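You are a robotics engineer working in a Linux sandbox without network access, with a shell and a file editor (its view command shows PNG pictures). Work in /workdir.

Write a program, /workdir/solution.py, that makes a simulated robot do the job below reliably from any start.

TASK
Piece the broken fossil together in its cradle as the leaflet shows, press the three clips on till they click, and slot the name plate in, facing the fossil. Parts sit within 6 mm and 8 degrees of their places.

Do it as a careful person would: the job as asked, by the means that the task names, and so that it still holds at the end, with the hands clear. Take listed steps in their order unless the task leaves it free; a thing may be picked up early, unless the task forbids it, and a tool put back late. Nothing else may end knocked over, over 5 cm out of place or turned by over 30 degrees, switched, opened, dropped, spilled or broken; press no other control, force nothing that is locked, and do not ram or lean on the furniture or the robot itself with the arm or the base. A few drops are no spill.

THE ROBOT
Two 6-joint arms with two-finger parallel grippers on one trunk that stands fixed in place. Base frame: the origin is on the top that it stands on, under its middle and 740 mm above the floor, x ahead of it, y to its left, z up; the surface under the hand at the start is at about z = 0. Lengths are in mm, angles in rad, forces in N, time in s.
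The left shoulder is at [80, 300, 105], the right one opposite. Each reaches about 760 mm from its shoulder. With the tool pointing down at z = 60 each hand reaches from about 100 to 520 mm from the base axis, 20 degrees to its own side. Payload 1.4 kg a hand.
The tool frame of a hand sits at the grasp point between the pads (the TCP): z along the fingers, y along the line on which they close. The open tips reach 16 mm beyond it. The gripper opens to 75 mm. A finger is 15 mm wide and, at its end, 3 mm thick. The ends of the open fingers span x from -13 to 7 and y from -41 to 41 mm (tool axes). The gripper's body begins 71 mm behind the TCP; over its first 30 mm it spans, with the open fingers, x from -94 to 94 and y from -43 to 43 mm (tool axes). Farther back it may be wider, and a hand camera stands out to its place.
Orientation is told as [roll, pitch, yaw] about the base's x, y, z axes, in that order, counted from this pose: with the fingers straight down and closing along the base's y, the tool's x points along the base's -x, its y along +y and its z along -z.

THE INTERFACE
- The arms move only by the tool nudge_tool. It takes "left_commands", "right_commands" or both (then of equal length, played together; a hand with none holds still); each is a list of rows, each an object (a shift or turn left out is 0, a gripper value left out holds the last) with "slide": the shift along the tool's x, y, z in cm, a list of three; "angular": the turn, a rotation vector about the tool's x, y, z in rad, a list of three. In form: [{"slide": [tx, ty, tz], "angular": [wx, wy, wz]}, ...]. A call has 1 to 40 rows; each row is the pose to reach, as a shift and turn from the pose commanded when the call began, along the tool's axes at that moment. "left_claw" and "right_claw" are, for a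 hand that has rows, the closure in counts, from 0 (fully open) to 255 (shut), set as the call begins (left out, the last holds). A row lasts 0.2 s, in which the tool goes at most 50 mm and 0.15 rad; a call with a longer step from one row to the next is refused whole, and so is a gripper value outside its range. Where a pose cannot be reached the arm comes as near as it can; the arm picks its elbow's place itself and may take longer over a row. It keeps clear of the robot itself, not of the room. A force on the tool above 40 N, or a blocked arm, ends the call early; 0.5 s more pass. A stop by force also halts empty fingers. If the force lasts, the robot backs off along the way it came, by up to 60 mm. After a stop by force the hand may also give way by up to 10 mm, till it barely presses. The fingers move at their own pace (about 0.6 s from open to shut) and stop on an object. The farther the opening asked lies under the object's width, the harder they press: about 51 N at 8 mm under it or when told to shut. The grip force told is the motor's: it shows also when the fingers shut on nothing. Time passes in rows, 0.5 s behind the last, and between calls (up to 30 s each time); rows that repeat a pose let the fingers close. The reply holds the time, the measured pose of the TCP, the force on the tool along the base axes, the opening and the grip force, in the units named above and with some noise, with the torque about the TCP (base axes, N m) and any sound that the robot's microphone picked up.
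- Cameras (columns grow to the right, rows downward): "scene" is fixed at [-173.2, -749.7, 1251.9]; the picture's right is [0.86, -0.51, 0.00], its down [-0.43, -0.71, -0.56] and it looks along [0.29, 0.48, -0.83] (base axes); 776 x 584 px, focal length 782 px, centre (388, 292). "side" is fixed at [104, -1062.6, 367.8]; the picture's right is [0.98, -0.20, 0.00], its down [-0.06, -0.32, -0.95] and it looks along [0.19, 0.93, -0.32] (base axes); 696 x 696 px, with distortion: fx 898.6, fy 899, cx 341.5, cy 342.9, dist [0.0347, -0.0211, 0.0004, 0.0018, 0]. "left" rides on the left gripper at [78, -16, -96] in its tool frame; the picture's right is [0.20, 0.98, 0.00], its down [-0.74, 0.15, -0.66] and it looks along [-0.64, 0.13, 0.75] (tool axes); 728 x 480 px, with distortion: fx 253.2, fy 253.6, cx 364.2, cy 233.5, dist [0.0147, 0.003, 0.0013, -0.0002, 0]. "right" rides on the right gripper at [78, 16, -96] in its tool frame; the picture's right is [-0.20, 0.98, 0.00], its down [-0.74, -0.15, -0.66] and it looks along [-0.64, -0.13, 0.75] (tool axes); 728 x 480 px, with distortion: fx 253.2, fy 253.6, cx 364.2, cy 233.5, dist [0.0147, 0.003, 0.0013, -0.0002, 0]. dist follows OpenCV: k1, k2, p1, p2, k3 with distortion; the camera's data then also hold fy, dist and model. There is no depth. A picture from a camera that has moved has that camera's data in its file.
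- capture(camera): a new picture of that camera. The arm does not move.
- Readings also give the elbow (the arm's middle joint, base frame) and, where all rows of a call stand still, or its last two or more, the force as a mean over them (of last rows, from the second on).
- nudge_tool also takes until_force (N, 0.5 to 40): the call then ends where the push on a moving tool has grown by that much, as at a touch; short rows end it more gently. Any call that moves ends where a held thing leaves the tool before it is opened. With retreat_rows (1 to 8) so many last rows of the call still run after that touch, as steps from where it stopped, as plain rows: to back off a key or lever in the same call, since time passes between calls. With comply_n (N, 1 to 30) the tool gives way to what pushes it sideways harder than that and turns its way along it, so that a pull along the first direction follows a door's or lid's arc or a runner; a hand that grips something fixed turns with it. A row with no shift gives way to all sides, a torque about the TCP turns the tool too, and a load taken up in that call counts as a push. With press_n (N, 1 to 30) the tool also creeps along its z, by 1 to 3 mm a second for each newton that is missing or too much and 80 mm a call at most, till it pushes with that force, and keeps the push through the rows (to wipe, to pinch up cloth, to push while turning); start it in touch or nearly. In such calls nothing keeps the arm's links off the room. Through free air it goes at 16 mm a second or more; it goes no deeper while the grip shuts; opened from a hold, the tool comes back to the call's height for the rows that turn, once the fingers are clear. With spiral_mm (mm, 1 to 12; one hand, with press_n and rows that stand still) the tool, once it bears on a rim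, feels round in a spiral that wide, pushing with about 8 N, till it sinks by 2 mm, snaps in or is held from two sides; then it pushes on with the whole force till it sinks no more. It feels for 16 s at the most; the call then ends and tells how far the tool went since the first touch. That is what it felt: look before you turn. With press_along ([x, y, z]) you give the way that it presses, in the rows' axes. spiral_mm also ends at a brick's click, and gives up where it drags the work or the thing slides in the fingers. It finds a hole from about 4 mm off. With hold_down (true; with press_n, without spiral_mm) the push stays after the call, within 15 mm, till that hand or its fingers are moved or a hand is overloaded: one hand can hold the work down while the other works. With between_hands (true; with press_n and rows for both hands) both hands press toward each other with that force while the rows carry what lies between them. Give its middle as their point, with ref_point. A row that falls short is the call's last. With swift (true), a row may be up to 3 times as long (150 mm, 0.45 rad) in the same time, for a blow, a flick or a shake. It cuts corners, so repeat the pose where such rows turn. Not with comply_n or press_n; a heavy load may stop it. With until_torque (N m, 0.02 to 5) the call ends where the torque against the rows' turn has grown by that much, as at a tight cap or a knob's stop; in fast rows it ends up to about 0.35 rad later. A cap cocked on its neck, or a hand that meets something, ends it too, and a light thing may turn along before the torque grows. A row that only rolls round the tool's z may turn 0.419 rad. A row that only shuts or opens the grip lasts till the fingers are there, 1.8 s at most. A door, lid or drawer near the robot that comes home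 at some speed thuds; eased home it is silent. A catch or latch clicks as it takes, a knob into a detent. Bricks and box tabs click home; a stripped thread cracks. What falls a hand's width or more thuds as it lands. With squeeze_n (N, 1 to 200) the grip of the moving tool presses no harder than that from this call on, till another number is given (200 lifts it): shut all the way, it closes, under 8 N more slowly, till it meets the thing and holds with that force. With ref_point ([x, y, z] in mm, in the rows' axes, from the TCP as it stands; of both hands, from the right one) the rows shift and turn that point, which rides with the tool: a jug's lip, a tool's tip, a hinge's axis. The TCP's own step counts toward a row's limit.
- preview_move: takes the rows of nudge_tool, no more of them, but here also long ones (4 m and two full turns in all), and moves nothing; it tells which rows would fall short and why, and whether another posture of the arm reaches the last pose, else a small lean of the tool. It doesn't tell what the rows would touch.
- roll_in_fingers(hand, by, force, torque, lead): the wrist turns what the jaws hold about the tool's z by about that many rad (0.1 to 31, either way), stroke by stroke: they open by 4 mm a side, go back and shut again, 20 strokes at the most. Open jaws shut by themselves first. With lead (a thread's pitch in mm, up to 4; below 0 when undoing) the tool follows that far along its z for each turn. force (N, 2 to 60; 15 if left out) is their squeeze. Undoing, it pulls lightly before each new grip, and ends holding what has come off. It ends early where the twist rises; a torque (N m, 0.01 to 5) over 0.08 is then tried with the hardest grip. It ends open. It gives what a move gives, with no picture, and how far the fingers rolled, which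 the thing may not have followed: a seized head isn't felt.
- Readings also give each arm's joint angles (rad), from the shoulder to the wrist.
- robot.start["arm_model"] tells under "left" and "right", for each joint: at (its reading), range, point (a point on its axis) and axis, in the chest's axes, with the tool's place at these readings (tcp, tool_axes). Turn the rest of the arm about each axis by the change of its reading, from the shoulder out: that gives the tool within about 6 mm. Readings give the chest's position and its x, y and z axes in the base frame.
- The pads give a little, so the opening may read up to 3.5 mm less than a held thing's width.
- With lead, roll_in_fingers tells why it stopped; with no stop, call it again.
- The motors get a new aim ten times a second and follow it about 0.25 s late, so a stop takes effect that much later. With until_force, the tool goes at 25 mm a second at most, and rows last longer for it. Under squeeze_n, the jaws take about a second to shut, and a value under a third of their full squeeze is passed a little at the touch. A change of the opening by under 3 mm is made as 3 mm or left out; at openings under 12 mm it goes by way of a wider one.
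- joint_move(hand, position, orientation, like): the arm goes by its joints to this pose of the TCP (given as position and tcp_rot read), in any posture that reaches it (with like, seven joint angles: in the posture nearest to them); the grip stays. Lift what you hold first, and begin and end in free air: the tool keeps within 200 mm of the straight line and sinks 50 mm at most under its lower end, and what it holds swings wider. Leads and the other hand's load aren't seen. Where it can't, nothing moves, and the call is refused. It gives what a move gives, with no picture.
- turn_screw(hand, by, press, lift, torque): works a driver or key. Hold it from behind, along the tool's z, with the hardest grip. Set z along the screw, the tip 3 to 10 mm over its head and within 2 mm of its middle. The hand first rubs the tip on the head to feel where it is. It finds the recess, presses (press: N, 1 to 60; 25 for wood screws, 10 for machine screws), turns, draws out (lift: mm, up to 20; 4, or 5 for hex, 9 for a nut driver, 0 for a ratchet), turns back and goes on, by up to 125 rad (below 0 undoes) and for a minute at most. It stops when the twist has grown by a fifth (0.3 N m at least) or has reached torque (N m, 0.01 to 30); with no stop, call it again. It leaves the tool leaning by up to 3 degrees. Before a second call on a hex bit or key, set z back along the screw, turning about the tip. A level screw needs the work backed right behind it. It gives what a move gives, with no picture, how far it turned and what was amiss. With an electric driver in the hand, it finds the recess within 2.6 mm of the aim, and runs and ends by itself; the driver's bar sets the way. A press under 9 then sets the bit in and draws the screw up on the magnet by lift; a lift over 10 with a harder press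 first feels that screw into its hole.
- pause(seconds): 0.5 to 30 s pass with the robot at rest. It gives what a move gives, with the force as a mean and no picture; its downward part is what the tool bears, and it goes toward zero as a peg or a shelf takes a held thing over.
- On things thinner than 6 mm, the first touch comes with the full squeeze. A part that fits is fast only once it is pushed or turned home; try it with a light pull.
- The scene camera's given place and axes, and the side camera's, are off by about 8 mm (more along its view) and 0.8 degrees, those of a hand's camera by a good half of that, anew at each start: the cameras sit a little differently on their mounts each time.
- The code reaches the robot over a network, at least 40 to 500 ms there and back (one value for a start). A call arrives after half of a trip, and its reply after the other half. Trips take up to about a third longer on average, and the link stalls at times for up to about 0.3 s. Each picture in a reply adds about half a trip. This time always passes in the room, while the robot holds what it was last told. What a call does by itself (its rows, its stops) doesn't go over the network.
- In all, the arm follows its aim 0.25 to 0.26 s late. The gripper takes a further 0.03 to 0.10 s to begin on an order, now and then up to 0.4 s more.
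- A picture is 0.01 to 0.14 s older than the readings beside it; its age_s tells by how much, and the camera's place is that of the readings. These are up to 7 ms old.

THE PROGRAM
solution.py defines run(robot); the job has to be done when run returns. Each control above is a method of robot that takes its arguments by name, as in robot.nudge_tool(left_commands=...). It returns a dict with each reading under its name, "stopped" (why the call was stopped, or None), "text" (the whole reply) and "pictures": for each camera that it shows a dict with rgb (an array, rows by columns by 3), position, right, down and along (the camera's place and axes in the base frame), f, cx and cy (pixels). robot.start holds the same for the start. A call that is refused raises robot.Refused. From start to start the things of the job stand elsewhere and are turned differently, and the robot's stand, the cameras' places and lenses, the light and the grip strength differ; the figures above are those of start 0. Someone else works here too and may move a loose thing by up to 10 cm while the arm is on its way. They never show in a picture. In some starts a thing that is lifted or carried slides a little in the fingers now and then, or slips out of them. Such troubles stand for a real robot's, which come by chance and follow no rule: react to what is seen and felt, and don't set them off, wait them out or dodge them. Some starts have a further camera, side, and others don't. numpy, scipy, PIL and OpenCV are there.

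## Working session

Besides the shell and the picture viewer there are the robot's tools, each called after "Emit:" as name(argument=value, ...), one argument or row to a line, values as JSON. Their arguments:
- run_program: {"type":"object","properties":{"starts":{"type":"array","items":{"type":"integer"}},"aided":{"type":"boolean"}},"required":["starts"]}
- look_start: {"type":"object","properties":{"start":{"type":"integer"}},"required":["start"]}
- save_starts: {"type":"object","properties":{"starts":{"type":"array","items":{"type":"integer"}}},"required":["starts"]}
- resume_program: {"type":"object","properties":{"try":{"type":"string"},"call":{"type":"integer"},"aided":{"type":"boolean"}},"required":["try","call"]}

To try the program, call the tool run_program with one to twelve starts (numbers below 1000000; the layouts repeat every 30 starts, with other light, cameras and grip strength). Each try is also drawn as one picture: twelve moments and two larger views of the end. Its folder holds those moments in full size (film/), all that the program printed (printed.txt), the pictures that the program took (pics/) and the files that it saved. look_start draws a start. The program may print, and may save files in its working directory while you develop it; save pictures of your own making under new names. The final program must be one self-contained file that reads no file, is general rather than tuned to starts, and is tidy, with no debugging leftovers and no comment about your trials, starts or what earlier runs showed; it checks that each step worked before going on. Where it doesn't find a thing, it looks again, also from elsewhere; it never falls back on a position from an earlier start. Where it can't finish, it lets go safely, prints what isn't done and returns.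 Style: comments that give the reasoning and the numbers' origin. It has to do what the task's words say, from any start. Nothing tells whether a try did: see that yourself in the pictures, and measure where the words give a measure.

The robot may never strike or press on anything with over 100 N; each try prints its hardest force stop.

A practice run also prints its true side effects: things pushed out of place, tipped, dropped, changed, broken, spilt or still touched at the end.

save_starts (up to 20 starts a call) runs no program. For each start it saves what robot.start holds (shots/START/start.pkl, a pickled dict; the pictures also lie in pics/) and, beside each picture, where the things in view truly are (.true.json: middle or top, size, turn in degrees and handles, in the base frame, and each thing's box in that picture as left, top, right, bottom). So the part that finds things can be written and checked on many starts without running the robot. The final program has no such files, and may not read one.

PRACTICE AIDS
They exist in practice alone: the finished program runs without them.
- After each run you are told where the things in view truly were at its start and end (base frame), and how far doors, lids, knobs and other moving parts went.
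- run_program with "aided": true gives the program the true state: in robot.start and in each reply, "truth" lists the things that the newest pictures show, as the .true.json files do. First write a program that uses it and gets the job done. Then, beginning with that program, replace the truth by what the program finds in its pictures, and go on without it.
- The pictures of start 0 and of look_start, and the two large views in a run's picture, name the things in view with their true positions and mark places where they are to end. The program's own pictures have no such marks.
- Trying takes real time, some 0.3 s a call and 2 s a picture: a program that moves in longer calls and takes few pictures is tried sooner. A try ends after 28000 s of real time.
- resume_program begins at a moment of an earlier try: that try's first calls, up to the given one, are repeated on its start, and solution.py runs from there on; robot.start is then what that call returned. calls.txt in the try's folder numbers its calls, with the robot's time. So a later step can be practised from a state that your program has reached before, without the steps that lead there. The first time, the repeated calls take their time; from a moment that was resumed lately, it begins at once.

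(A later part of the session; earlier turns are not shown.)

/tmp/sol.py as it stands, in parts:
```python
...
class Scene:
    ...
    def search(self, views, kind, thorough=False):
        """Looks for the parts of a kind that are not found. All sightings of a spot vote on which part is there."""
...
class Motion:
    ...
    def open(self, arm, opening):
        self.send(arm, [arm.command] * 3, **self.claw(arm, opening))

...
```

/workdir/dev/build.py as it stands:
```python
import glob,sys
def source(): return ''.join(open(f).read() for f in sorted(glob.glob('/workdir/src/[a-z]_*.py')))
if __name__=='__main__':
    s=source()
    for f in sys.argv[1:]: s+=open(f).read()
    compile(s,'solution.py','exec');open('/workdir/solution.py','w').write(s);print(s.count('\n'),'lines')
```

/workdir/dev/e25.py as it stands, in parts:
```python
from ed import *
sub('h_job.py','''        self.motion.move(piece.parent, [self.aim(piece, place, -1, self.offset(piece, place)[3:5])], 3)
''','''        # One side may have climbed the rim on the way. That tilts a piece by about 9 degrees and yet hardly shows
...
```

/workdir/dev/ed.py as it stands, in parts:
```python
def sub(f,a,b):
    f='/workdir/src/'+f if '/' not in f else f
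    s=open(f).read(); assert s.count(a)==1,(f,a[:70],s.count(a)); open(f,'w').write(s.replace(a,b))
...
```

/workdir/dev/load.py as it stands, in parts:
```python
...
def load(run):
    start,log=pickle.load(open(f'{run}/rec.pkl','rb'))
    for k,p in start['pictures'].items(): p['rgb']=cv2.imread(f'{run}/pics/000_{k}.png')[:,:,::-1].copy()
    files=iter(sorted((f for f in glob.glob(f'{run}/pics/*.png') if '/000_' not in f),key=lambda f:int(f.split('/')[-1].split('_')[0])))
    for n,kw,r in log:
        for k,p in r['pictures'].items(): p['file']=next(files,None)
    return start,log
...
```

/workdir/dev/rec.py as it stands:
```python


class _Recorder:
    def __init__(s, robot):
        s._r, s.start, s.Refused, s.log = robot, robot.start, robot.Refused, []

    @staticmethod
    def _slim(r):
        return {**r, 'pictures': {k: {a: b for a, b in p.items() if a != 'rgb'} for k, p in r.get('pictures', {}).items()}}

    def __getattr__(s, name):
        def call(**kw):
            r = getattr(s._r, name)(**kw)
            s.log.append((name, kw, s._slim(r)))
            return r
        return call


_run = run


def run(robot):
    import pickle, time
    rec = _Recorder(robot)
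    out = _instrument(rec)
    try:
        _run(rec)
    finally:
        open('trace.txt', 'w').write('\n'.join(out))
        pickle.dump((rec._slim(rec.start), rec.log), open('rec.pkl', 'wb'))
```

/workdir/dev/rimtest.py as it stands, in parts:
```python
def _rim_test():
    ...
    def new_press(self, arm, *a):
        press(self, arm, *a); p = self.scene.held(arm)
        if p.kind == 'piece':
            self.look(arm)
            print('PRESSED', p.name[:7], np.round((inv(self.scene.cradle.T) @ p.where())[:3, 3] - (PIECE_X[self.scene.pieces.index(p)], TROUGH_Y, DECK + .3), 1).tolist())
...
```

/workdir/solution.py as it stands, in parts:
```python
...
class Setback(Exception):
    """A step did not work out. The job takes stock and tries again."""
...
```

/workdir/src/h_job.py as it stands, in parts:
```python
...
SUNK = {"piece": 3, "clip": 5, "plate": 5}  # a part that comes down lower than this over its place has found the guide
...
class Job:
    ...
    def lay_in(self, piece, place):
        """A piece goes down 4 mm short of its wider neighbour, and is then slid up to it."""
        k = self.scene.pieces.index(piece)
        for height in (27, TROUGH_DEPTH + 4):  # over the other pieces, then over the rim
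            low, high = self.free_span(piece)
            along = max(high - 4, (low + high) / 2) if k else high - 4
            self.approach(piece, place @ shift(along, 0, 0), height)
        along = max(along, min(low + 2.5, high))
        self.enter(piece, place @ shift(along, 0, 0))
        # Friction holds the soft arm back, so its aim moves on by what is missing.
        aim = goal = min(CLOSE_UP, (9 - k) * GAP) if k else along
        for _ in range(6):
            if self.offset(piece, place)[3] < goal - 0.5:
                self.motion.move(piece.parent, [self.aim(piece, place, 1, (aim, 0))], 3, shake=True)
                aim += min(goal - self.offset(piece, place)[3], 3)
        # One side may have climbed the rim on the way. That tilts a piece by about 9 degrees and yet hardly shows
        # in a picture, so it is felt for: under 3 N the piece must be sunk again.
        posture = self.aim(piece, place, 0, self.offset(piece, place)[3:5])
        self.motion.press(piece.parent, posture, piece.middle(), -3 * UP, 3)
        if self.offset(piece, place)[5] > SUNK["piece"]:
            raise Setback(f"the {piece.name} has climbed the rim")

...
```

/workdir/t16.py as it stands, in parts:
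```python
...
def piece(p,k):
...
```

Emit:
run_program(
  starts=[104,24,108,109],
  aided=true,
)

```text
start 104: the program ran to its end; ended at 146 s after 70 calls; force stops 0; side effects: none; picture: runs/029_start104/film.png
truly, at the start (base frame, mm): fossil cradle middle [323.0, -181.0, 18.0], turned -117.0 degrees; fossil piece middle [307.0, 66.0, 20.0], turned 70.0 degrees; fossil piece middle [336.0, -493.0, 20.0], turned 180.0 degrees; fossil piece middle [406.0, 189.0, 20.0], turned -10.0 degrees; fossil piece middle [238.0, 37.0, 20.0], turned 16.0 degrees; fossil piece middle [436.0, -449.0, 20.0], turned -144.0 degrees; fossil piece middle [224.0, 182.0, 20.0], turned -93.0 degrees; fossil piece middle [391.0, 78.0, 20.0], turned -120.0 degrees; fossil piece middle [342.0, -440.0, 20.0], turned -71.0 degrees; fossil piece middle [315.0, 189.0, 20.0], turned -49.0 degrees; name plate middle [428.0, -555.0, 32.0], turned -95.0 degrees; bridge clip middle [219.0, -548.0, 21.0], turned -149.0 degrees; bridge clip middle [278.0, -554.0, 16.0], turned 7.0 degrees; bridge clip middle [361.0, -578.0, 15.0], turned -93.0 degrees; clip board middle [338.0, -497.0, 9.0], turned -95.0 degrees; shard board middle [326.0, 119.0, 6.0], turned -90.0 degrees
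truly, at the end (base frame, mm): fossil cradle middle [323.0, -181.0, 18.0], turned -117.0 degrees; fossil piece middle [307.0, 66.0, 20.0], turned 70.0 degrees; fossil piece middle [336.0, -493.0, 20.0], turned 180.0 degrees; fossil piece middle [406.0, 189.0, 20.0], turned -10.0 degrees; fossil piece middle [238.0, 37.0, 20.0], turned 16.0 degrees; fossil piece middle [436.0, -449.0, 20.0], turned -144.0 degrees; fossil piece middle [224.0, 182.0, 20.0], turned -93.0 degrees; fossil piece middle [391.0, 78.0, 20.0], turned -120.0 degrees; fossil piece middle [342.0, -440.0, 20.0], turned -71.0 degrees; fossil piece middle [411.0, -309.0, 11.0], turned -119.0 degrees; name plate middle [428.0, -555.0, 32.0], turned -95.0 degrees; bridge clip middle [219.0, -548.0, 21.0], turned -149.0 degrees; bridge clip middle [278.0, -554.0, 16.0], turned 7.0 degrees; bridge clip middle [361.0, -578.0, 15.0], turned -93.0 degrees; clip board middle [338.0, -497.0, 9.0], turned -95.0 degrees; shard board middle [326.0, 119.0, 6.0], turned -90.0 degrees
59 PRESSED piece 1 [2.0, -0.1, -0.4]
59 Stopping: 'right_contact_force'.
70 Not done: piece 1 from the wide end, piece 2 from the wide end, piece 3 from the wide end, piece 4 from the wide end, piece 5 from the wide end, piece 6 from the wide end, piece 7 from the wide end, piece 8 from the wide end, piece 9 from the wide end, clip 1, clip 2, clip 3, name plate

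start 24: the program ran to its end; ended at 150 s after 75 calls; force stops 0; side effects: none; picture: runs/029_start24/film.png
truly, at the start (base frame, mm): fossil cradle middle [305.0, -125.0, 18.0], turned -53.0 degrees; fossil piece middle [325.0, 109.0, 20.0], turned -9.0 degrees; fossil piece middle [482.0, -560.0, 11.0], turned 147.0 degrees; fossil piece middle [358.0, 266.0, 20.0], turned -179.0 degrees; fossil piece middle [217.0, 143.0, 20.0], turned 83.0 degrees; fossil piece middle [411.0, -378.0, 20.0], turned -72.0 degrees; fossil piece middle [401.0, 193.0, 20.0], turned 64.0 degrees; fossil piece middle [397.0, 109.0, 20.0], turned 140.0 degrees; fossil piece middle [288.0, -423.0, 20.0], turned -169.0 degrees; fossil piece middle [319.0, 168.0, 20.0], turned -75.0 degrees; name plate middle [425.0, -485.0, 32.0], turned -90.0 degrees; bridge clip middle [345.0, -587.0, 6.0], turned -68.0 degrees; bridge clip middle [228.0, -349.0, 21.0], turned 107.0 degrees; bridge clip middle [343.0, -416.0, 15.0], turned 2.0 degrees; clip board middle [330.0, -435.0, 9.0], turned -90.0 degrees; shard board middle [321.0, 177.0, 6.0], turned -85.0 degrees
truly, at the end (base frame, mm): fossil cradle middle [305.0, -125.0, 18.0], turned -53.0 degrees; fossil piece middle [325.0, 109.0, 20.0], turned -9.0 degrees; fossil piece middle [482.0, -560.0, 11.0], turned 147.0 degrees; fossil piece middle [358.0, 266.0, 20.0], turned -179.0 degrees; fossil piece middle [217.0, 143.0, 20.0], turned 83.0 degrees; fossil piece middle [411.0, -378.0, 20.0], turned -72.0 degrees; fossil piece middle [401.0, 193.0, 20.0], turned 64.0 degrees; fossil piece middle [397.0, 109.0, 20.0], turned 140.0 degrees; fossil piece middle [288.0, -423.0, 20.0], turned -169.0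 degrees; fossil piece middle [236.0, -270.0, 11.0], turned -91.0 degrees; name plate middle [425.0, -485.0, 32.0], turned -90.0 degrees; bridge clip middle [345.0, -587.0, 6.0], turned -68.0 degrees; bridge clip middle [228.0, -349.0, 21.0], turned 107.0 degrees; bridge clip middle [343.0, -416.0, 15.0], turned 2.0 degrees; clip board middle [330.0, -435.0, 9.0], turned -90.0 degrees; shard board middle [321.0, 177.0, 6.0], turned -85.0 degrees
61 RIM piece 1 [1.1, 1.3, 1.0]
63 PRESSED piece 1 [0.5, -0.1, -0.0]
63 Stopping: 'left_contact_force'.
75 Not done: piece 1 from the wide end, piece 2 from the wide end, piece 3 from the wide end, piece 4 from the wide end, piece 5 from the wide end, piece 6 from the wide end, piece 7 from the wide end, piece 8 from the wide end, piece 9 from the wide end, clip 1, clip 2, clip 3, name plate

start 108: the program ran to its end; ended at 134 s after 67 calls; force stops 0; side effects: none; picture: runs/029_start108/film.png
truly, at the start (base frame, mm): fossil cradle middle [313.0, -67.0, 18.0], turned -174.0 degrees; fossil piece middle [309.0, 120.0, 20.0], turned -81.0 degrees; fossil piece middle [513.0, -558.0, 11.0], turned 23.0 degrees; fossil piece middle [395.0, 220.0, 20.0], turned -58.0 degrees; fossil piece middle [242.0, 149.0, 20.0], turned 147.0 degrees; fossil piece middle [381.0, -380.0, 20.0], turned -69.0 degrees; fossil piece middle [221.0, 213.0, 20.0], turned -36.0 degrees; fossil piece middle [390.0, 118.0, 20.0], turned -87.0 degrees; fossil piece middle [299.0, -384.0, 20.0], turned -63.0 degrees; fossil piece middle [314.0, 224.0, 20.0], turned -107.0 degrees; name plate middle [400.0, -486.0, 32.0], turned -87.0 degrees; bridge clip middle [198.0, -441.0, 15.0], turned 179.0 degrees; bridge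 clip middle [216.0, -385.0, 15.0], turned -7.0 degrees; bridge clip middle [339.0, -554.0, 21.0], turned -39.0 degrees; clip board middle [303.0, -441.0, 9.0], turned -87.0 degrees; shard board middle [311.0, 173.0, 6.0], turned -93.0 degrees
truly, at the end (base frame, mm): fossil cradle middle [313.0, -67.0, 18.0], turned -174.0 degrees; fossil piece middle [309.0, 120.0, 20.0], turned -81.0 degrees; fossil piece middle [513.0, -558.0, 11.0], turned 23.0 degrees; fossil piece middle [395.0, 220.0, 20.0], turned -58.0 degrees; fossil piece middle [242.0, 149.0, 20.0], turned 147.0 degrees; fossil piece middle [381.0, -380.0, 20.0], turned -69.0 degrees; fossil piece middle [221.0, 213.0, 20.0], turned -36.0 degrees; fossil piece middle [390.0, 118.0, 20.0], turned -87.0 degrees; fossil piece middle [299.0, -384.0, 20.0], turned -63.0 degrees; fossil piece middle [306.0, 195.0, 20.0], turned 0.0 degrees; name plate middle [400.0, -486.0, 32.0], turned -87.0 degrees; bridge clip middle [198.0, -441.0, 15.0], turned 179.0 degrees; bridge clip middle [216.0, -385.0, 15.0], turned -7.0 degrees; bridge clip middle [339.0, -554.0, 21.0], turned -39.0 degrees; clip board middle [303.0, -441.0, 9.0], turned -87.0 degrees; shard board middle [311.0, 173.0, 6.0], turned -93.0 degrees
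57 PRESSED piece 1 [0.8, 0.6, 0.9]
57 Stopping: 'left_contact_force'.
67 Not done: piece 1 from the wide end, piece 2 from the wide end, piece 3 from the wide end, piece 4 from the wide end, piece 5 from the wide end, piece 6 from the wide end, piece 7 from the wide end, piece 8 from the wide end, piece 9 from the wide end, clip 1, clip 2, clip 3, name plate

start 109: the program ran to its end; ended at 157 s after 74 calls; force stops 0; side effects: none; picture: runs/029_start109/film.png
truly, at the start (base frame, mm): fossil cradle middle [285.0, -98.0, 18.0], turned -13.0 degrees; fossil piece middle [339.0, 111.0, 20.0], turned -76.0 degrees; fossil piece middle [230.0, -420.0, 20.0], turned 135.0 degrees; fossil piece middle [401.0, 238.0, 20.0], turned 66.0 degrees; fossil piece middle [236.0, 82.0, 20.0], turned -125.0 degrees; fossil piece middle [412.0, -406.0, 20.0], turned -120.0 degrees; fossil piece middle [253.0, 210.0, 20.0], turned -126.0 degrees; fossil piece middle [420.0, 115.0, 20.0], turned -82.0 degrees; fossil piece middle [300.0, -471.0, 20.0], turned 161.0 degrees; fossil piece middle [335.0, 214.0, 20.0], turned -102.0 degrees; name plate middle [425.0, -485.0, 32.0], turned -90.0 degrees; bridge clip middle [208.0, -496.0, 21.0], turned -137.0 degrees; bridge clip middle [363.0, -504.0, 15.0], turned -103.0 degrees; bridge clip middle [195.0, -300.0, 6.0], turned 93.0 degrees; clip board middle [330.0, -435.0, 9.0], turned -90.0 degrees; shard board middle [337.0, 163.0, 6.0], turned -88.0 degrees
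truly, at the end (base frame, mm): fossil cradle middle [285.0, -98.0, 18.0], turned -13.0 degrees; fossil piece middle [339.0, 111.0, 20.0], turned -76.0 degrees; fossil piece middle [230.0, -420.0, 20.0], turned 135.0 degrees; fossil piece middle [401.0, 238.0, 20.0], turned 66.0 degrees; fossil piece middle [236.0, 82.0, 20.0], turned -125.0 degrees; fossil piece middle [412.0, -406.0, 20.0], turned -120.0 degrees; fossil piece middle [253.0, 210.0, 20.0], turned -126.0 degrees; fossil piece middle [420.0, 115.0, 20.0], turned -82.0 degrees; fossil piece middle [300.0, -471.0, 20.0], turned 161.0 degrees; fossil piece middle [325.0, -242.0, 11.0], turned -60.0 degrees; name plate middle [425.0, -485.0, 32.0], turned -90.0 degrees; bridge clip middle [208.0, -496.0, 21.0], turned -137.0 degrees; bridge clip middle [363.0, -504.0, 15.0], turned -103.0 degrees; bridge clip middle [195.0, -300.0, 6.0], turned 93.0 degrees; clip board middle [330.0, -435.0, 9.0], turned -90.0 degrees; shard board middle [337.0, 163.0, 6.0], turned -88.0 degrees
59 RIM piece 1 [1.6, 1.6, 4.2]
61 PRESSED piece 1 [0.4, 1.9, -0.1]
61 Stopping: 'left_contact_force'.
74 Not done: piece 1 from the wide end, piece 2 from the wide end, piece 3 from the wide end, piece 4 from the wide end, piece 5 from the wide end, piece 6 from the wide end, piece 7 from the wide end, piece 8 from the wide end, piece 9 from the wide end, clip 1, clip 2, clip 3, name plate
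```

```bash
cd /workdir; cat > t93.py <<'E'
import sys,pickle,numpy as np,math,re
run='runs/'+sys.argv[1]
start,log=pickle.load(open(run+'/rec.pkl','rb'))
for l in open(run+'/printed.txt'):
    if 'RIM' in l or 'PRESSED' in l:
        i=int(l.split()[0])
        while log[i-1][0]!='capture': i-=1
        tr=log[i-1][2]['truth']; tr=tr['things'] if isinstance(tr,dict) else tr
        cr=[t for t in tr if 'cradle' in t['name']][0]; c=np.array(cr.get('centre',cr.get('top'))); a=math.radians(cr['yaw']); R=np.array([[math.cos(a),math.sin(a)],[-math.sin(a),math.cos(a)]])
        k=9-int(re.search(r'piece (\d)',l).group(1)); X=(-123.7, -93.5, -62.6, -32.0, -1.3, 30.6, 62.3, 93.5, 123.8)[k]
        best=None
        for t in tr:
            if t['name']=='fossil piece':
                p=np.array(t.get('centre',t.get('top'))); d=R@(p-c)[:2]-(X,-8)
                if np.linalg.norm(d)<14: best=(d.round(1).tolist(),p[2]-37,t.get('tilt'))
        print(l.strip(),'| true',best)
    else: print(l.strip()[:100])
E
python t93.py 029_start109;  python t93.py 029_start24
sed -i 's/^            self.look(arm)$/            self.look(arm); self.send(arm, [arm.command])/' dev/rimtest.py; python dev/build.py dev/rimtest.py dev/trace.py dev/rec.py
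```

```text
59 RIM piece 1 [1.6, 1.6, 4.2] | true ([-1.9, 0.2], np.float64(3.0), 0)
61 PRESSED piece 1 [0.4, 1.9, -0.1] | true ([-2.9, -0.0], np.float64(0.0), 0)
61 Stopping: 'left_contact_force'.
74 Not done: piece 1 from the wide end, piece 2 from the wide end, piece 3 from the wide end, piece 
61 RIM piece 1 [1.1, 1.3, 1.0] | true ([-0.8, 1.7], np.float64(0.0), 1)
63 PRESSED piece 1 [0.5, -0.1, -0.0] | true ([-1.4, 0.9], np.float64(0.0), 1)
63 Stopping: 'left_contact_force'.
75 Not done: piece 1 from the wide end, piece 2 from the wide end, piece 3 from the wide end, piece 
2442 lines
```

Emit:
run_program(
  starts=[104,108,109],
  aided=true,
)

```text
start 104: the program ran to its end; ended at 642 s after 341 calls; force stops 0; side effects: none; picture: runs/030_start104/film.png
truly, at the start (base frame, mm): fossil cradle middle [323.0, -181.0, 18.0], turned -117.0 degrees; fossil piece middle [307.0, 66.0, 20.0], turned 70.0 degrees; fossil piece middle [336.0, -493.0, 20.0], turned 180.0 degrees; fossil piece middle [406.0, 189.0, 20.0], turned -10.0 degrees; fossil piece middle [238.0, 37.0, 20.0], turned 16.0 degrees; fossil piece middle [436.0, -449.0, 20.0], turned -144.0 degrees; fossil piece middle [224.0, 182.0, 20.0], turned -93.0 degrees; fossil piece middle [391.0, 78.0, 20.0], turned -120.0 degrees; fossil piece middle [342.0, -440.0, 20.0], turned -71.0 degrees; fossil piece middle [315.0, 189.0, 20.0], turned -49.0 degrees; name plate middle [428.0, -555.0, 32.0], turned -95.0 degrees; bridge clip middle [219.0, -548.0, 21.0], turned -149.0 degrees; bridge clip middle [278.0, -554.0, 16.0], turned 7.0 degrees; bridge clip middle [361.0, -578.0, 15.0], turned -93.0 degrees; clip board middle [338.0, -497.0, 9.0], turned -95.0 degrees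; shard board middle [326.0, 119.0, 6.0], turned -90.0 degrees
truly, at the end (base frame, mm): fossil cradle middle [323.0, -181.0, 18.0], turned -117.0 degrees; fossil piece middle [370.0, -71.0, 37.0], turned -117.0 degrees; fossil piece middle [357.0, -96.0, 37.0], turned -118.0 degrees; fossil piece middle [345.0, -123.0, 37.0], turned -118.0 degrees; fossil piece middle [329.0, -153.0, 37.0], turned -118.0 degrees; fossil piece middle [316.0, -178.0, 37.0], turned -117.0 degrees; fossil piece middle [301.0, -209.0, 37.0], turned -117.0 degrees; fossil piece middle [285.0, -235.0, 37.0], turned -117.0 degrees; fossil piece middle [274.0, -260.0, 37.0], turned -117.0 degrees; fossil piece middle [259.0, -287.0, 37.0], turned -117.0 degrees; name plate middle [428.0, -555.0, 32.0], turned -95.0 degrees; bridge clip middle [218.0, -548.0, 21.0], turned -149.0 degrees; bridge clip middle [278.0, -554.0, 16.0], turned 7.0 degrees; bridge clip middle [361.0, -578.0, 15.0], turned -99.0 degrees; clip board middle [338.0, -497.0, 9.0], turned -95.0 degrees; shard board middle [326.0, 119.0, 6.0], turned -90.0 degrees
60 PRESSED piece 1 [2.6, 0.3, -0.8]
69 Trying again: the piece 2 from the wide end is not under the fingers.
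72 Trying again: the piece 2 from the wide end is not where it was.
93 PRESSED piece 2 [1.9, -0.7, -0.9]
125 RIM piece 3 [0.3, -2.0, 5.0]
128 PRESSED piece 3 [1.7, -1.6, 0.3]
159 PRESSED piece 4 [1.6, -0.6, 1.3]
188 RIM piece 5 [-0.1, 4.3, 5.6]
191 PRESSED piece 5 [-0.3, 4.6, 4.3]
191 Trying again: the piece 5 from the wide end has climbed the rim.
206 PRESSED piece 5 [3.5, 0.5, 0.1]
236 PRESSED piece 6 [1.5, 0.4, -0.5]
267 RIM piece 7 [1.3, -0.1, -0.5]
270 PRESSED piece 7 [0.9, -0.2, -1.0]
302 PRESSED piece 8 [2.0, -1.3, -0.1]
333 RIM piece 9 [1.0, 1.8, 4.4]
336 PRESSED piece 9 [0.4, 1.3, -0.5]
340 Stopping: test over.
341 Not done: clip 1, clip 2, clip 3, name plate

start 108: the program ran to its end; ended at 721 s after 382 calls; force stops 0; side effects: none; picture: runs/030_start108/film.png
truly, at the start (base frame, mm): fossil cradle middle [313.0, -67.0, 18.0], turned -174.0 degrees; fossil piece middle [309.0, 120.0, 20.0], turned -81.0 degrees; fossil piece middle [513.0, -558.0, 11.0], turned 23.0 degrees; fossil piece middle [395.0, 220.0, 20.0], turned -58.0 degrees; fossil piece middle [242.0, 149.0, 20.0], turned 147.0 degrees; fossil piece middle [381.0, -380.0, 20.0], turned -69.0 degrees; fossil piece middle [221.0, 213.0, 20.0], turned -36.0 degrees; fossil piece middle [390.0, 118.0, 20.0], turned -87.0 degrees; fossil piece middle [299.0, -384.0, 20.0], turned -63.0 degrees; fossil piece middle [314.0, 224.0, 20.0], turned -107.0 degrees; name plate middle [400.0, -486.0, 32.0], turned -87.0 degrees; bridge clip middle [198.0, -441.0, 15.0], turned 179.0 degrees; bridge clip middle [216.0, -385.0, 15.0], turned -7.0 degrees; bridge clip middle [339.0, -554.0, 21.0], turned -39.0 degrees; clip board middle [303.0, -441.0, 9.0], turned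 -87.0 degrees; shard board middle [311.0, 173.0, 6.0], turned -93.0 degrees
truly, at the end (base frame, mm): fossil cradle middle [313.0, -67.0, 18.0], turned -174.0 degrees; fossil piece middle [431.0, -47.0, 37.0], turned -174.0 degrees; fossil piece middle [403.0, -50.0, 37.0], turned -174.0 degrees; fossil piece middle [371.0, -54.0, 37.0], turned -174.0 degrees; fossil piece middle [338.0, -56.0, 37.0], turned -174.0 degrees; fossil piece middle [312.0, -58.0, 37.0], turned -174.0 degrees; fossil piece middle [279.0, -63.0, 37.0], turned -174.0 degrees; fossil piece middle [247.0, -66.0, 37.0], turned -174.0 degrees; fossil piece middle [219.0, -68.0, 37.0], turned -174.0 degrees; fossil piece middle [189.0, -71.0, 37.0], turned -174.0 degrees; name plate middle [400.0, -486.0, 32.0], turned -87.0 degrees; bridge clip middle [198.0, -441.0, 15.0], turned -170.0 degrees; bridge clip middle [216.0, -385.0, 15.0], turned -7.0 degrees; bridge clip middle [339.0, -554.0, 21.0], turned -39.0 degrees; clip board middle [303.0, -441.0, 9.0], turned -87.0 degrees; shard board middle [311.0, 173.0, 6.0], turned -93.0 degrees
58 PRESSED piece 1 [1.1, -0.6, -0.4]
91 RIM piece 2 [0.3, -2.9, 4.5]
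94 PRESSED piece 2 [0.6, -2.3, 3.2]
94 Trying again: the piece 2 from the wide end has climbed the rim.
112 PRESSED piece 2 [0.2, -0.6, -0.7]
141 PRESSED piece 3 [1.5, 0.3, -0.4]
171 RIM piece 4 [0.3, 2.0, 6.4]
174 PRESSED piece 4 [-0.0, 0.6, 3.6]
174 Trying again: the piece 4 from the wide end has climbed the rim.
189 PRESSED piece 4 [2.6, -0.1, -0.1]
218 PRESSED piece 5 [1.7, -0.4, 0.3]
247 RIM piece 6 [0.7, -1.1, 5.4]
250 PRESSED piece 6 [0.7, -1.0, 0.5]
279 PRESSED piece 7 [3.1, -0.6, -0.2]
333 RIM piece 8 [2.4, 2.1, 6.0]
336 PRESSED piece 8 [2.0, 2.8, 5.6]
336 Trying again: the piece 8 from the wide end has climbed the rim.
351 PRESSED piece 8 [1.5, 1.1, 0.7]
377 PRESSED piece 9 [1.1, 1.7, 0.6]
381 Stopping: test over.
382 Not done: clip 1, clip 2, clip 3, name plate

start 109: the program ran to its end; ended at 714 s after 372 calls; force stops 0; side effects: none; picture: runs/030_start109/film.png
truly, at the start (base frame, mm): fossil cradle middle [285.0, -98.0, 18.0], turned -13.0 degrees; fossil piece middle [339.0, 111.0, 20.0], turned -76.0 degrees; fossil piece middle [230.0, -420.0, 20.0], turned 135.0 degrees; fossil piece middle [401.0, 238.0, 20.0], turned 66.0 degrees; fossil piece middle [236.0, 82.0, 20.0], turned -125.0 degrees; fossil piece middle [412.0, -406.0, 20.0], turned -120.0 degrees; fossil piece middle [253.0, 210.0, 20.0], turned -126.0 degrees; fossil piece middle [420.0, 115.0, 20.0], turned -82.0 degrees; fossil piece middle [300.0, -471.0, 20.0], turned 161.0 degrees; fossil piece middle [335.0, 214.0, 20.0], turned -102.0 degrees; name plate middle [425.0, -485.0, 32.0], turned -90.0 degrees; bridge clip middle [208.0, -496.0, 21.0], turned -137.0 degrees; bridge clip middle [363.0, -504.0, 15.0], turned -103.0 degrees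; bridge clip middle [195.0, -300.0, 6.0], turned 93.0 degrees; clip board middle [330.0, -435.0, 9.0], turned -90.0 degrees; shard board middle [337.0, 163.0, 6.0], turned -88.0 degrees
truly, at the end (base frame, mm): fossil cradle middle [285.0, -98.0, 18.0], turned -13.0 degrees; fossil piece middle [166.0, -79.0, 37.0], turned -13.0 degrees; fossil piece middle [194.0, -85.0, 37.0], turned -13.0 degrees; fossil piece middle [223.0, -92.0, 37.0], turned -13.0 degrees; fossil piece middle [257.0, -99.0, 37.0], turned -13.0 degrees; fossil piece middle [282.0, -106.0, 37.0], turned -13.0 degrees; fossil piece middle [315.0, -113.0, 37.0], turned -13.0 degrees; fossil piece middle [346.0, -121.0, 37.0], turned -13.0 degrees; fossil piece middle [373.0, -127.0, 37.0], turned -14.0 degrees; fossil piece middle [404.0, -134.0, 37.0], turned -13.0 degrees; name plate middle [425.0, -485.0, 32.0], turned -90.0 degrees; bridge clip middle [209.0, -496.0, 21.0], turned -137.0 degrees; bridge clip middle [363.0, -504.0, 15.0], turned -102.0 degrees; bridge clip middle [195.0, -300.0, 6.0], turned 93.0 degrees; clip board middle [330.0, -435.0, 9.0], turned -90.0 degrees; shard board middle [337.0, 163.0, 6.0], turned -88.0 degrees
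60 RIM piece 1 [2.7, 1.1, 5.1]
63 PRESSED piece 1 [0.7, 1.1, 0.5]
110 PRESSED piece 2 [1.5, 0.1, 0.4]
142 RIM piece 3 [0.8, -2.9, 5.7]
145 PRESSED piece 3 [0.3, -3.0, 4.6]
145 Trying again: the piece 3 from the wide end has climbed the rim.
162 PRESSED piece 3 [1.7, 0.3, -0.1]
190 PRESSED piece 4 [2.9, 0.7, 0.2]
218 RIM piece 5 [1.1, 4.3, 5.6]
221 PRESSED piece 5 [1.1, 4.3, 4.6]
221 Trying again: the piece 5 from the wide end has climbed the rim.
234 PRESSED piece 5 [1.2, -0.3, -0.0]
261 PRESSED piece 6 [1.8, 0.9, 0.4]
290 RIM piece 7 [0.1, -3.9, 5.2]
293 PRESSED piece 7 [-0.0, -4.0, 4.7]
293 Trying again: the piece 7 from the wide end has climbed the rim.
306 PRESSED piece 7 [3.3, 1.0, -0.0]
333 PRESSED piece 8 [0.9, 0.0, 0.6]
364 RIM piece 9 [0.5, 0.3, 5.4]
367 PRESSED piece 9 [1.1, -0.2, 0.7]
371 Stopping: test over.
372 Not done: clip 1, clip 2, clip 3, name plate
```

```bash
cd /workdir; for s in 104 108 109; do python t93.py 030_start$s | grep PRESSED | sed 's/np.float64//' | awk '{z=$7; gsub("]","",z); if (z+0>0.55 || $0 !~ /\(0.0\), 0\)/) print}'; done
cd dev; cat > e26.py <<'E'
from ed import *
sub('h_job.py','''so it is felt for: under 3 N the piece must be sunk again.''','''so it is felt for: under 3 N the piece comes down, unless the 5 mm rim bears it.''')
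sub('h_job.py','''[5] > SUNK["piece"]:
            raise Setback(f"the {piece.name} has climbed''','''[5] > 2:
            raise Setback(f"the {piece.name} has climbed''')
E
python e26.py; cd ..; awk 'length>120' src/*.py; python dev/build.py; cp -r src src_030; grep -n "open(\|import \|pickle\|truth\|debug\|TODO" solution.py | head -20; grep -n -i "trial\|run [0-9]\|start [0-9]\|earlier\|practice\|tried\|try " solution.py; sed -n 1,40p solution.py
```

```text
60 PRESSED piece 1 [2.6, 0.3, -0.8] | true ([-0.3, -0.9], (1.0), 3)
159 PRESSED piece 4 [1.6, -0.6, 1.3] | true ([2.6, 0.2], (0.0), 1)
191 PRESSED piece 5 [-0.3, 4.6, 4.3] | true ([-0.5, 4.9], (5.0), 0)
236 PRESSED piece 6 [1.5, 0.4, -0.5] | true ([3.0, 1.1], (0.0), 1)
302 PRESSED piece 8 [2.0, -1.3, -0.1] | true ([2.3, -0.3], (0.0), 1)
58 PRESSED piece 1 [1.1, -0.6, -0.4] | true ([-1.1, -0.9], (0.0), 1)
94 PRESSED piece 2 [0.6, -2.3, 3.2] | true ([-1.0, -1.7], (5.0), 1)
112 PRESSED piece 2 [0.2, -0.6, -0.7] | true ([-0.9, -0.7], (0.0), 1)
174 PRESSED piece 4 [-0.0, 0.6, 3.6] | true ([-0.2, 0.8], (4.0), 1)
189 PRESSED piece 4 [2.6, -0.1, -0.1] | true ([2.8, 0.5], (0.0), 1)
218 PRESSED piece 5 [1.7, -0.4, 0.3] | true ([1.4, -1.1], (0.0), 1)
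336 PRESSED piece 8 [2.0, 2.8, 5.6] | true ([2.4, 2.5], (5.0), 1)
351 PRESSED piece 8 [1.5, 1.1, 0.7] | true ([2.1, -0.5], (0.0), 1)
377 PRESSED piece 9 [1.1, 1.7, 0.6] | true ([4.4, 1.4], (0.0), 1)
63 PRESSED piece 1 [0.7, 1.1, 0.5] | true ([-2.9, -0.0], (0.0), 1)
145 PRESSED piece 3 [0.3, -3.0, 4.6] | true ([-0.9, -4.5], (5.0), 0)
221 PRESSED piece 5 [1.1, 4.3, 4.6] | true ([-0.7, 3.4], (5.0), 0)
293 PRESSED piece 7 [-0.0, -4.0, 4.7] | true ([-2.4, -3.9], (5.0), 1)
333 PRESSED piece 8 [0.9, 0.0, 0.6] | true ([1.9, 0.2], (0.0), 1)
367 PRESSED piece 9 [1.1, -0.2, 0.7] | true ([3.3, 0.7], (0.0), 1)
2314 lines
12:import collections
13:import contextlib
14:import copy
15:import functools
16:import itertools
17:import math
19:import cv2
20:import numpy as np
21:from scipy.linalg import block_diag
22:from scipy.optimize import linear_sum_assignment
586:    """An arm's readings, and the errors that part them from the truth: six each for the joints' zeros,
1719:    def open(self, arm, opening):
1940:            self.motion.open(arm, grip.width + PLAYS[1])
1958:                return self.motion.open(arm, max(part.grip.width + PLAYS[1], 16))
2036:            motion.open(giver, opening)
1411:        """A hold that did not work out costs more from now on, near a place or anywhere, so that another is tried."""
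1483:        enough, tried = min(0, free(start) - 2, free(goal) - 2), []
1485:            tried.append(min(free(a + (b - a) * k / 10) for a, b in zip([start] + route, route) for k in range(1, 11)))
1486:            if tried[-1] >= enough:
1488:        return routes[np.argmax(tried)]
1785:ENTRY = {"piece": TROUGH_DEPTH, "clip": STUD_HEIGHT, "plate": SLOT_DEPTH}  # how deep each kind goes into its guide
2087:            lift = max(self.offset(part, place)[5], entry) + 5 if k else entry + 4
2096:            if part.kind == "clip" and not SUNK["clip"] <= x[5] < entry + 2.5:
2097:                self.mend_depth(part, entry + 0.5 - x[5])
"""Mounts the broken fossil in its cradle: nine pieces, three clips and the name plate.

The trough, the studs and the slot leave about 1 mm of play, while the arms' readings are off by
several degrees. So the hand cameras do the measuring: models of the things are fitted to the edges
in their pictures, and one Kalman filter keeps the things' poses together with each arm's errors.
A small planner chooses arm and grip. Where one grip cannot bring a part home, the part is set down
and taken anew, or passed to the other hand.

Lengths are in mm and angles in rad. Poses are 4x4 matrices; a small change of a pose is a 6-vector
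(turn, shift) in that pose's own axes.
"""
import collections
import contextlib
import copy
import functools
import itertools
import math

import cv2
import numpy as np
from scipy.linalg import block_diag
from scipy.optimize import linear_sum_assignment

# ------------------------------------------------------------------------------------- geometry

DOWN = np.diag([-1.0, 1.0, -1.0])  # the tool's axes at roll = pitch = yaw = 0
UP = np.array([0.0, 0.0, 1.0])


def rx(a):
    c, s = math.cos(a), math.sin(a)
    return np.array([[1, 0, 0], [0, c, -s], [0, s, c]])


def ry(a):
    c, s = math.cos(a), math.sin(a)
    return np.array([[c, 0, s], [0, 1, 0], [-s, 0, c]])


def rz(a):
```

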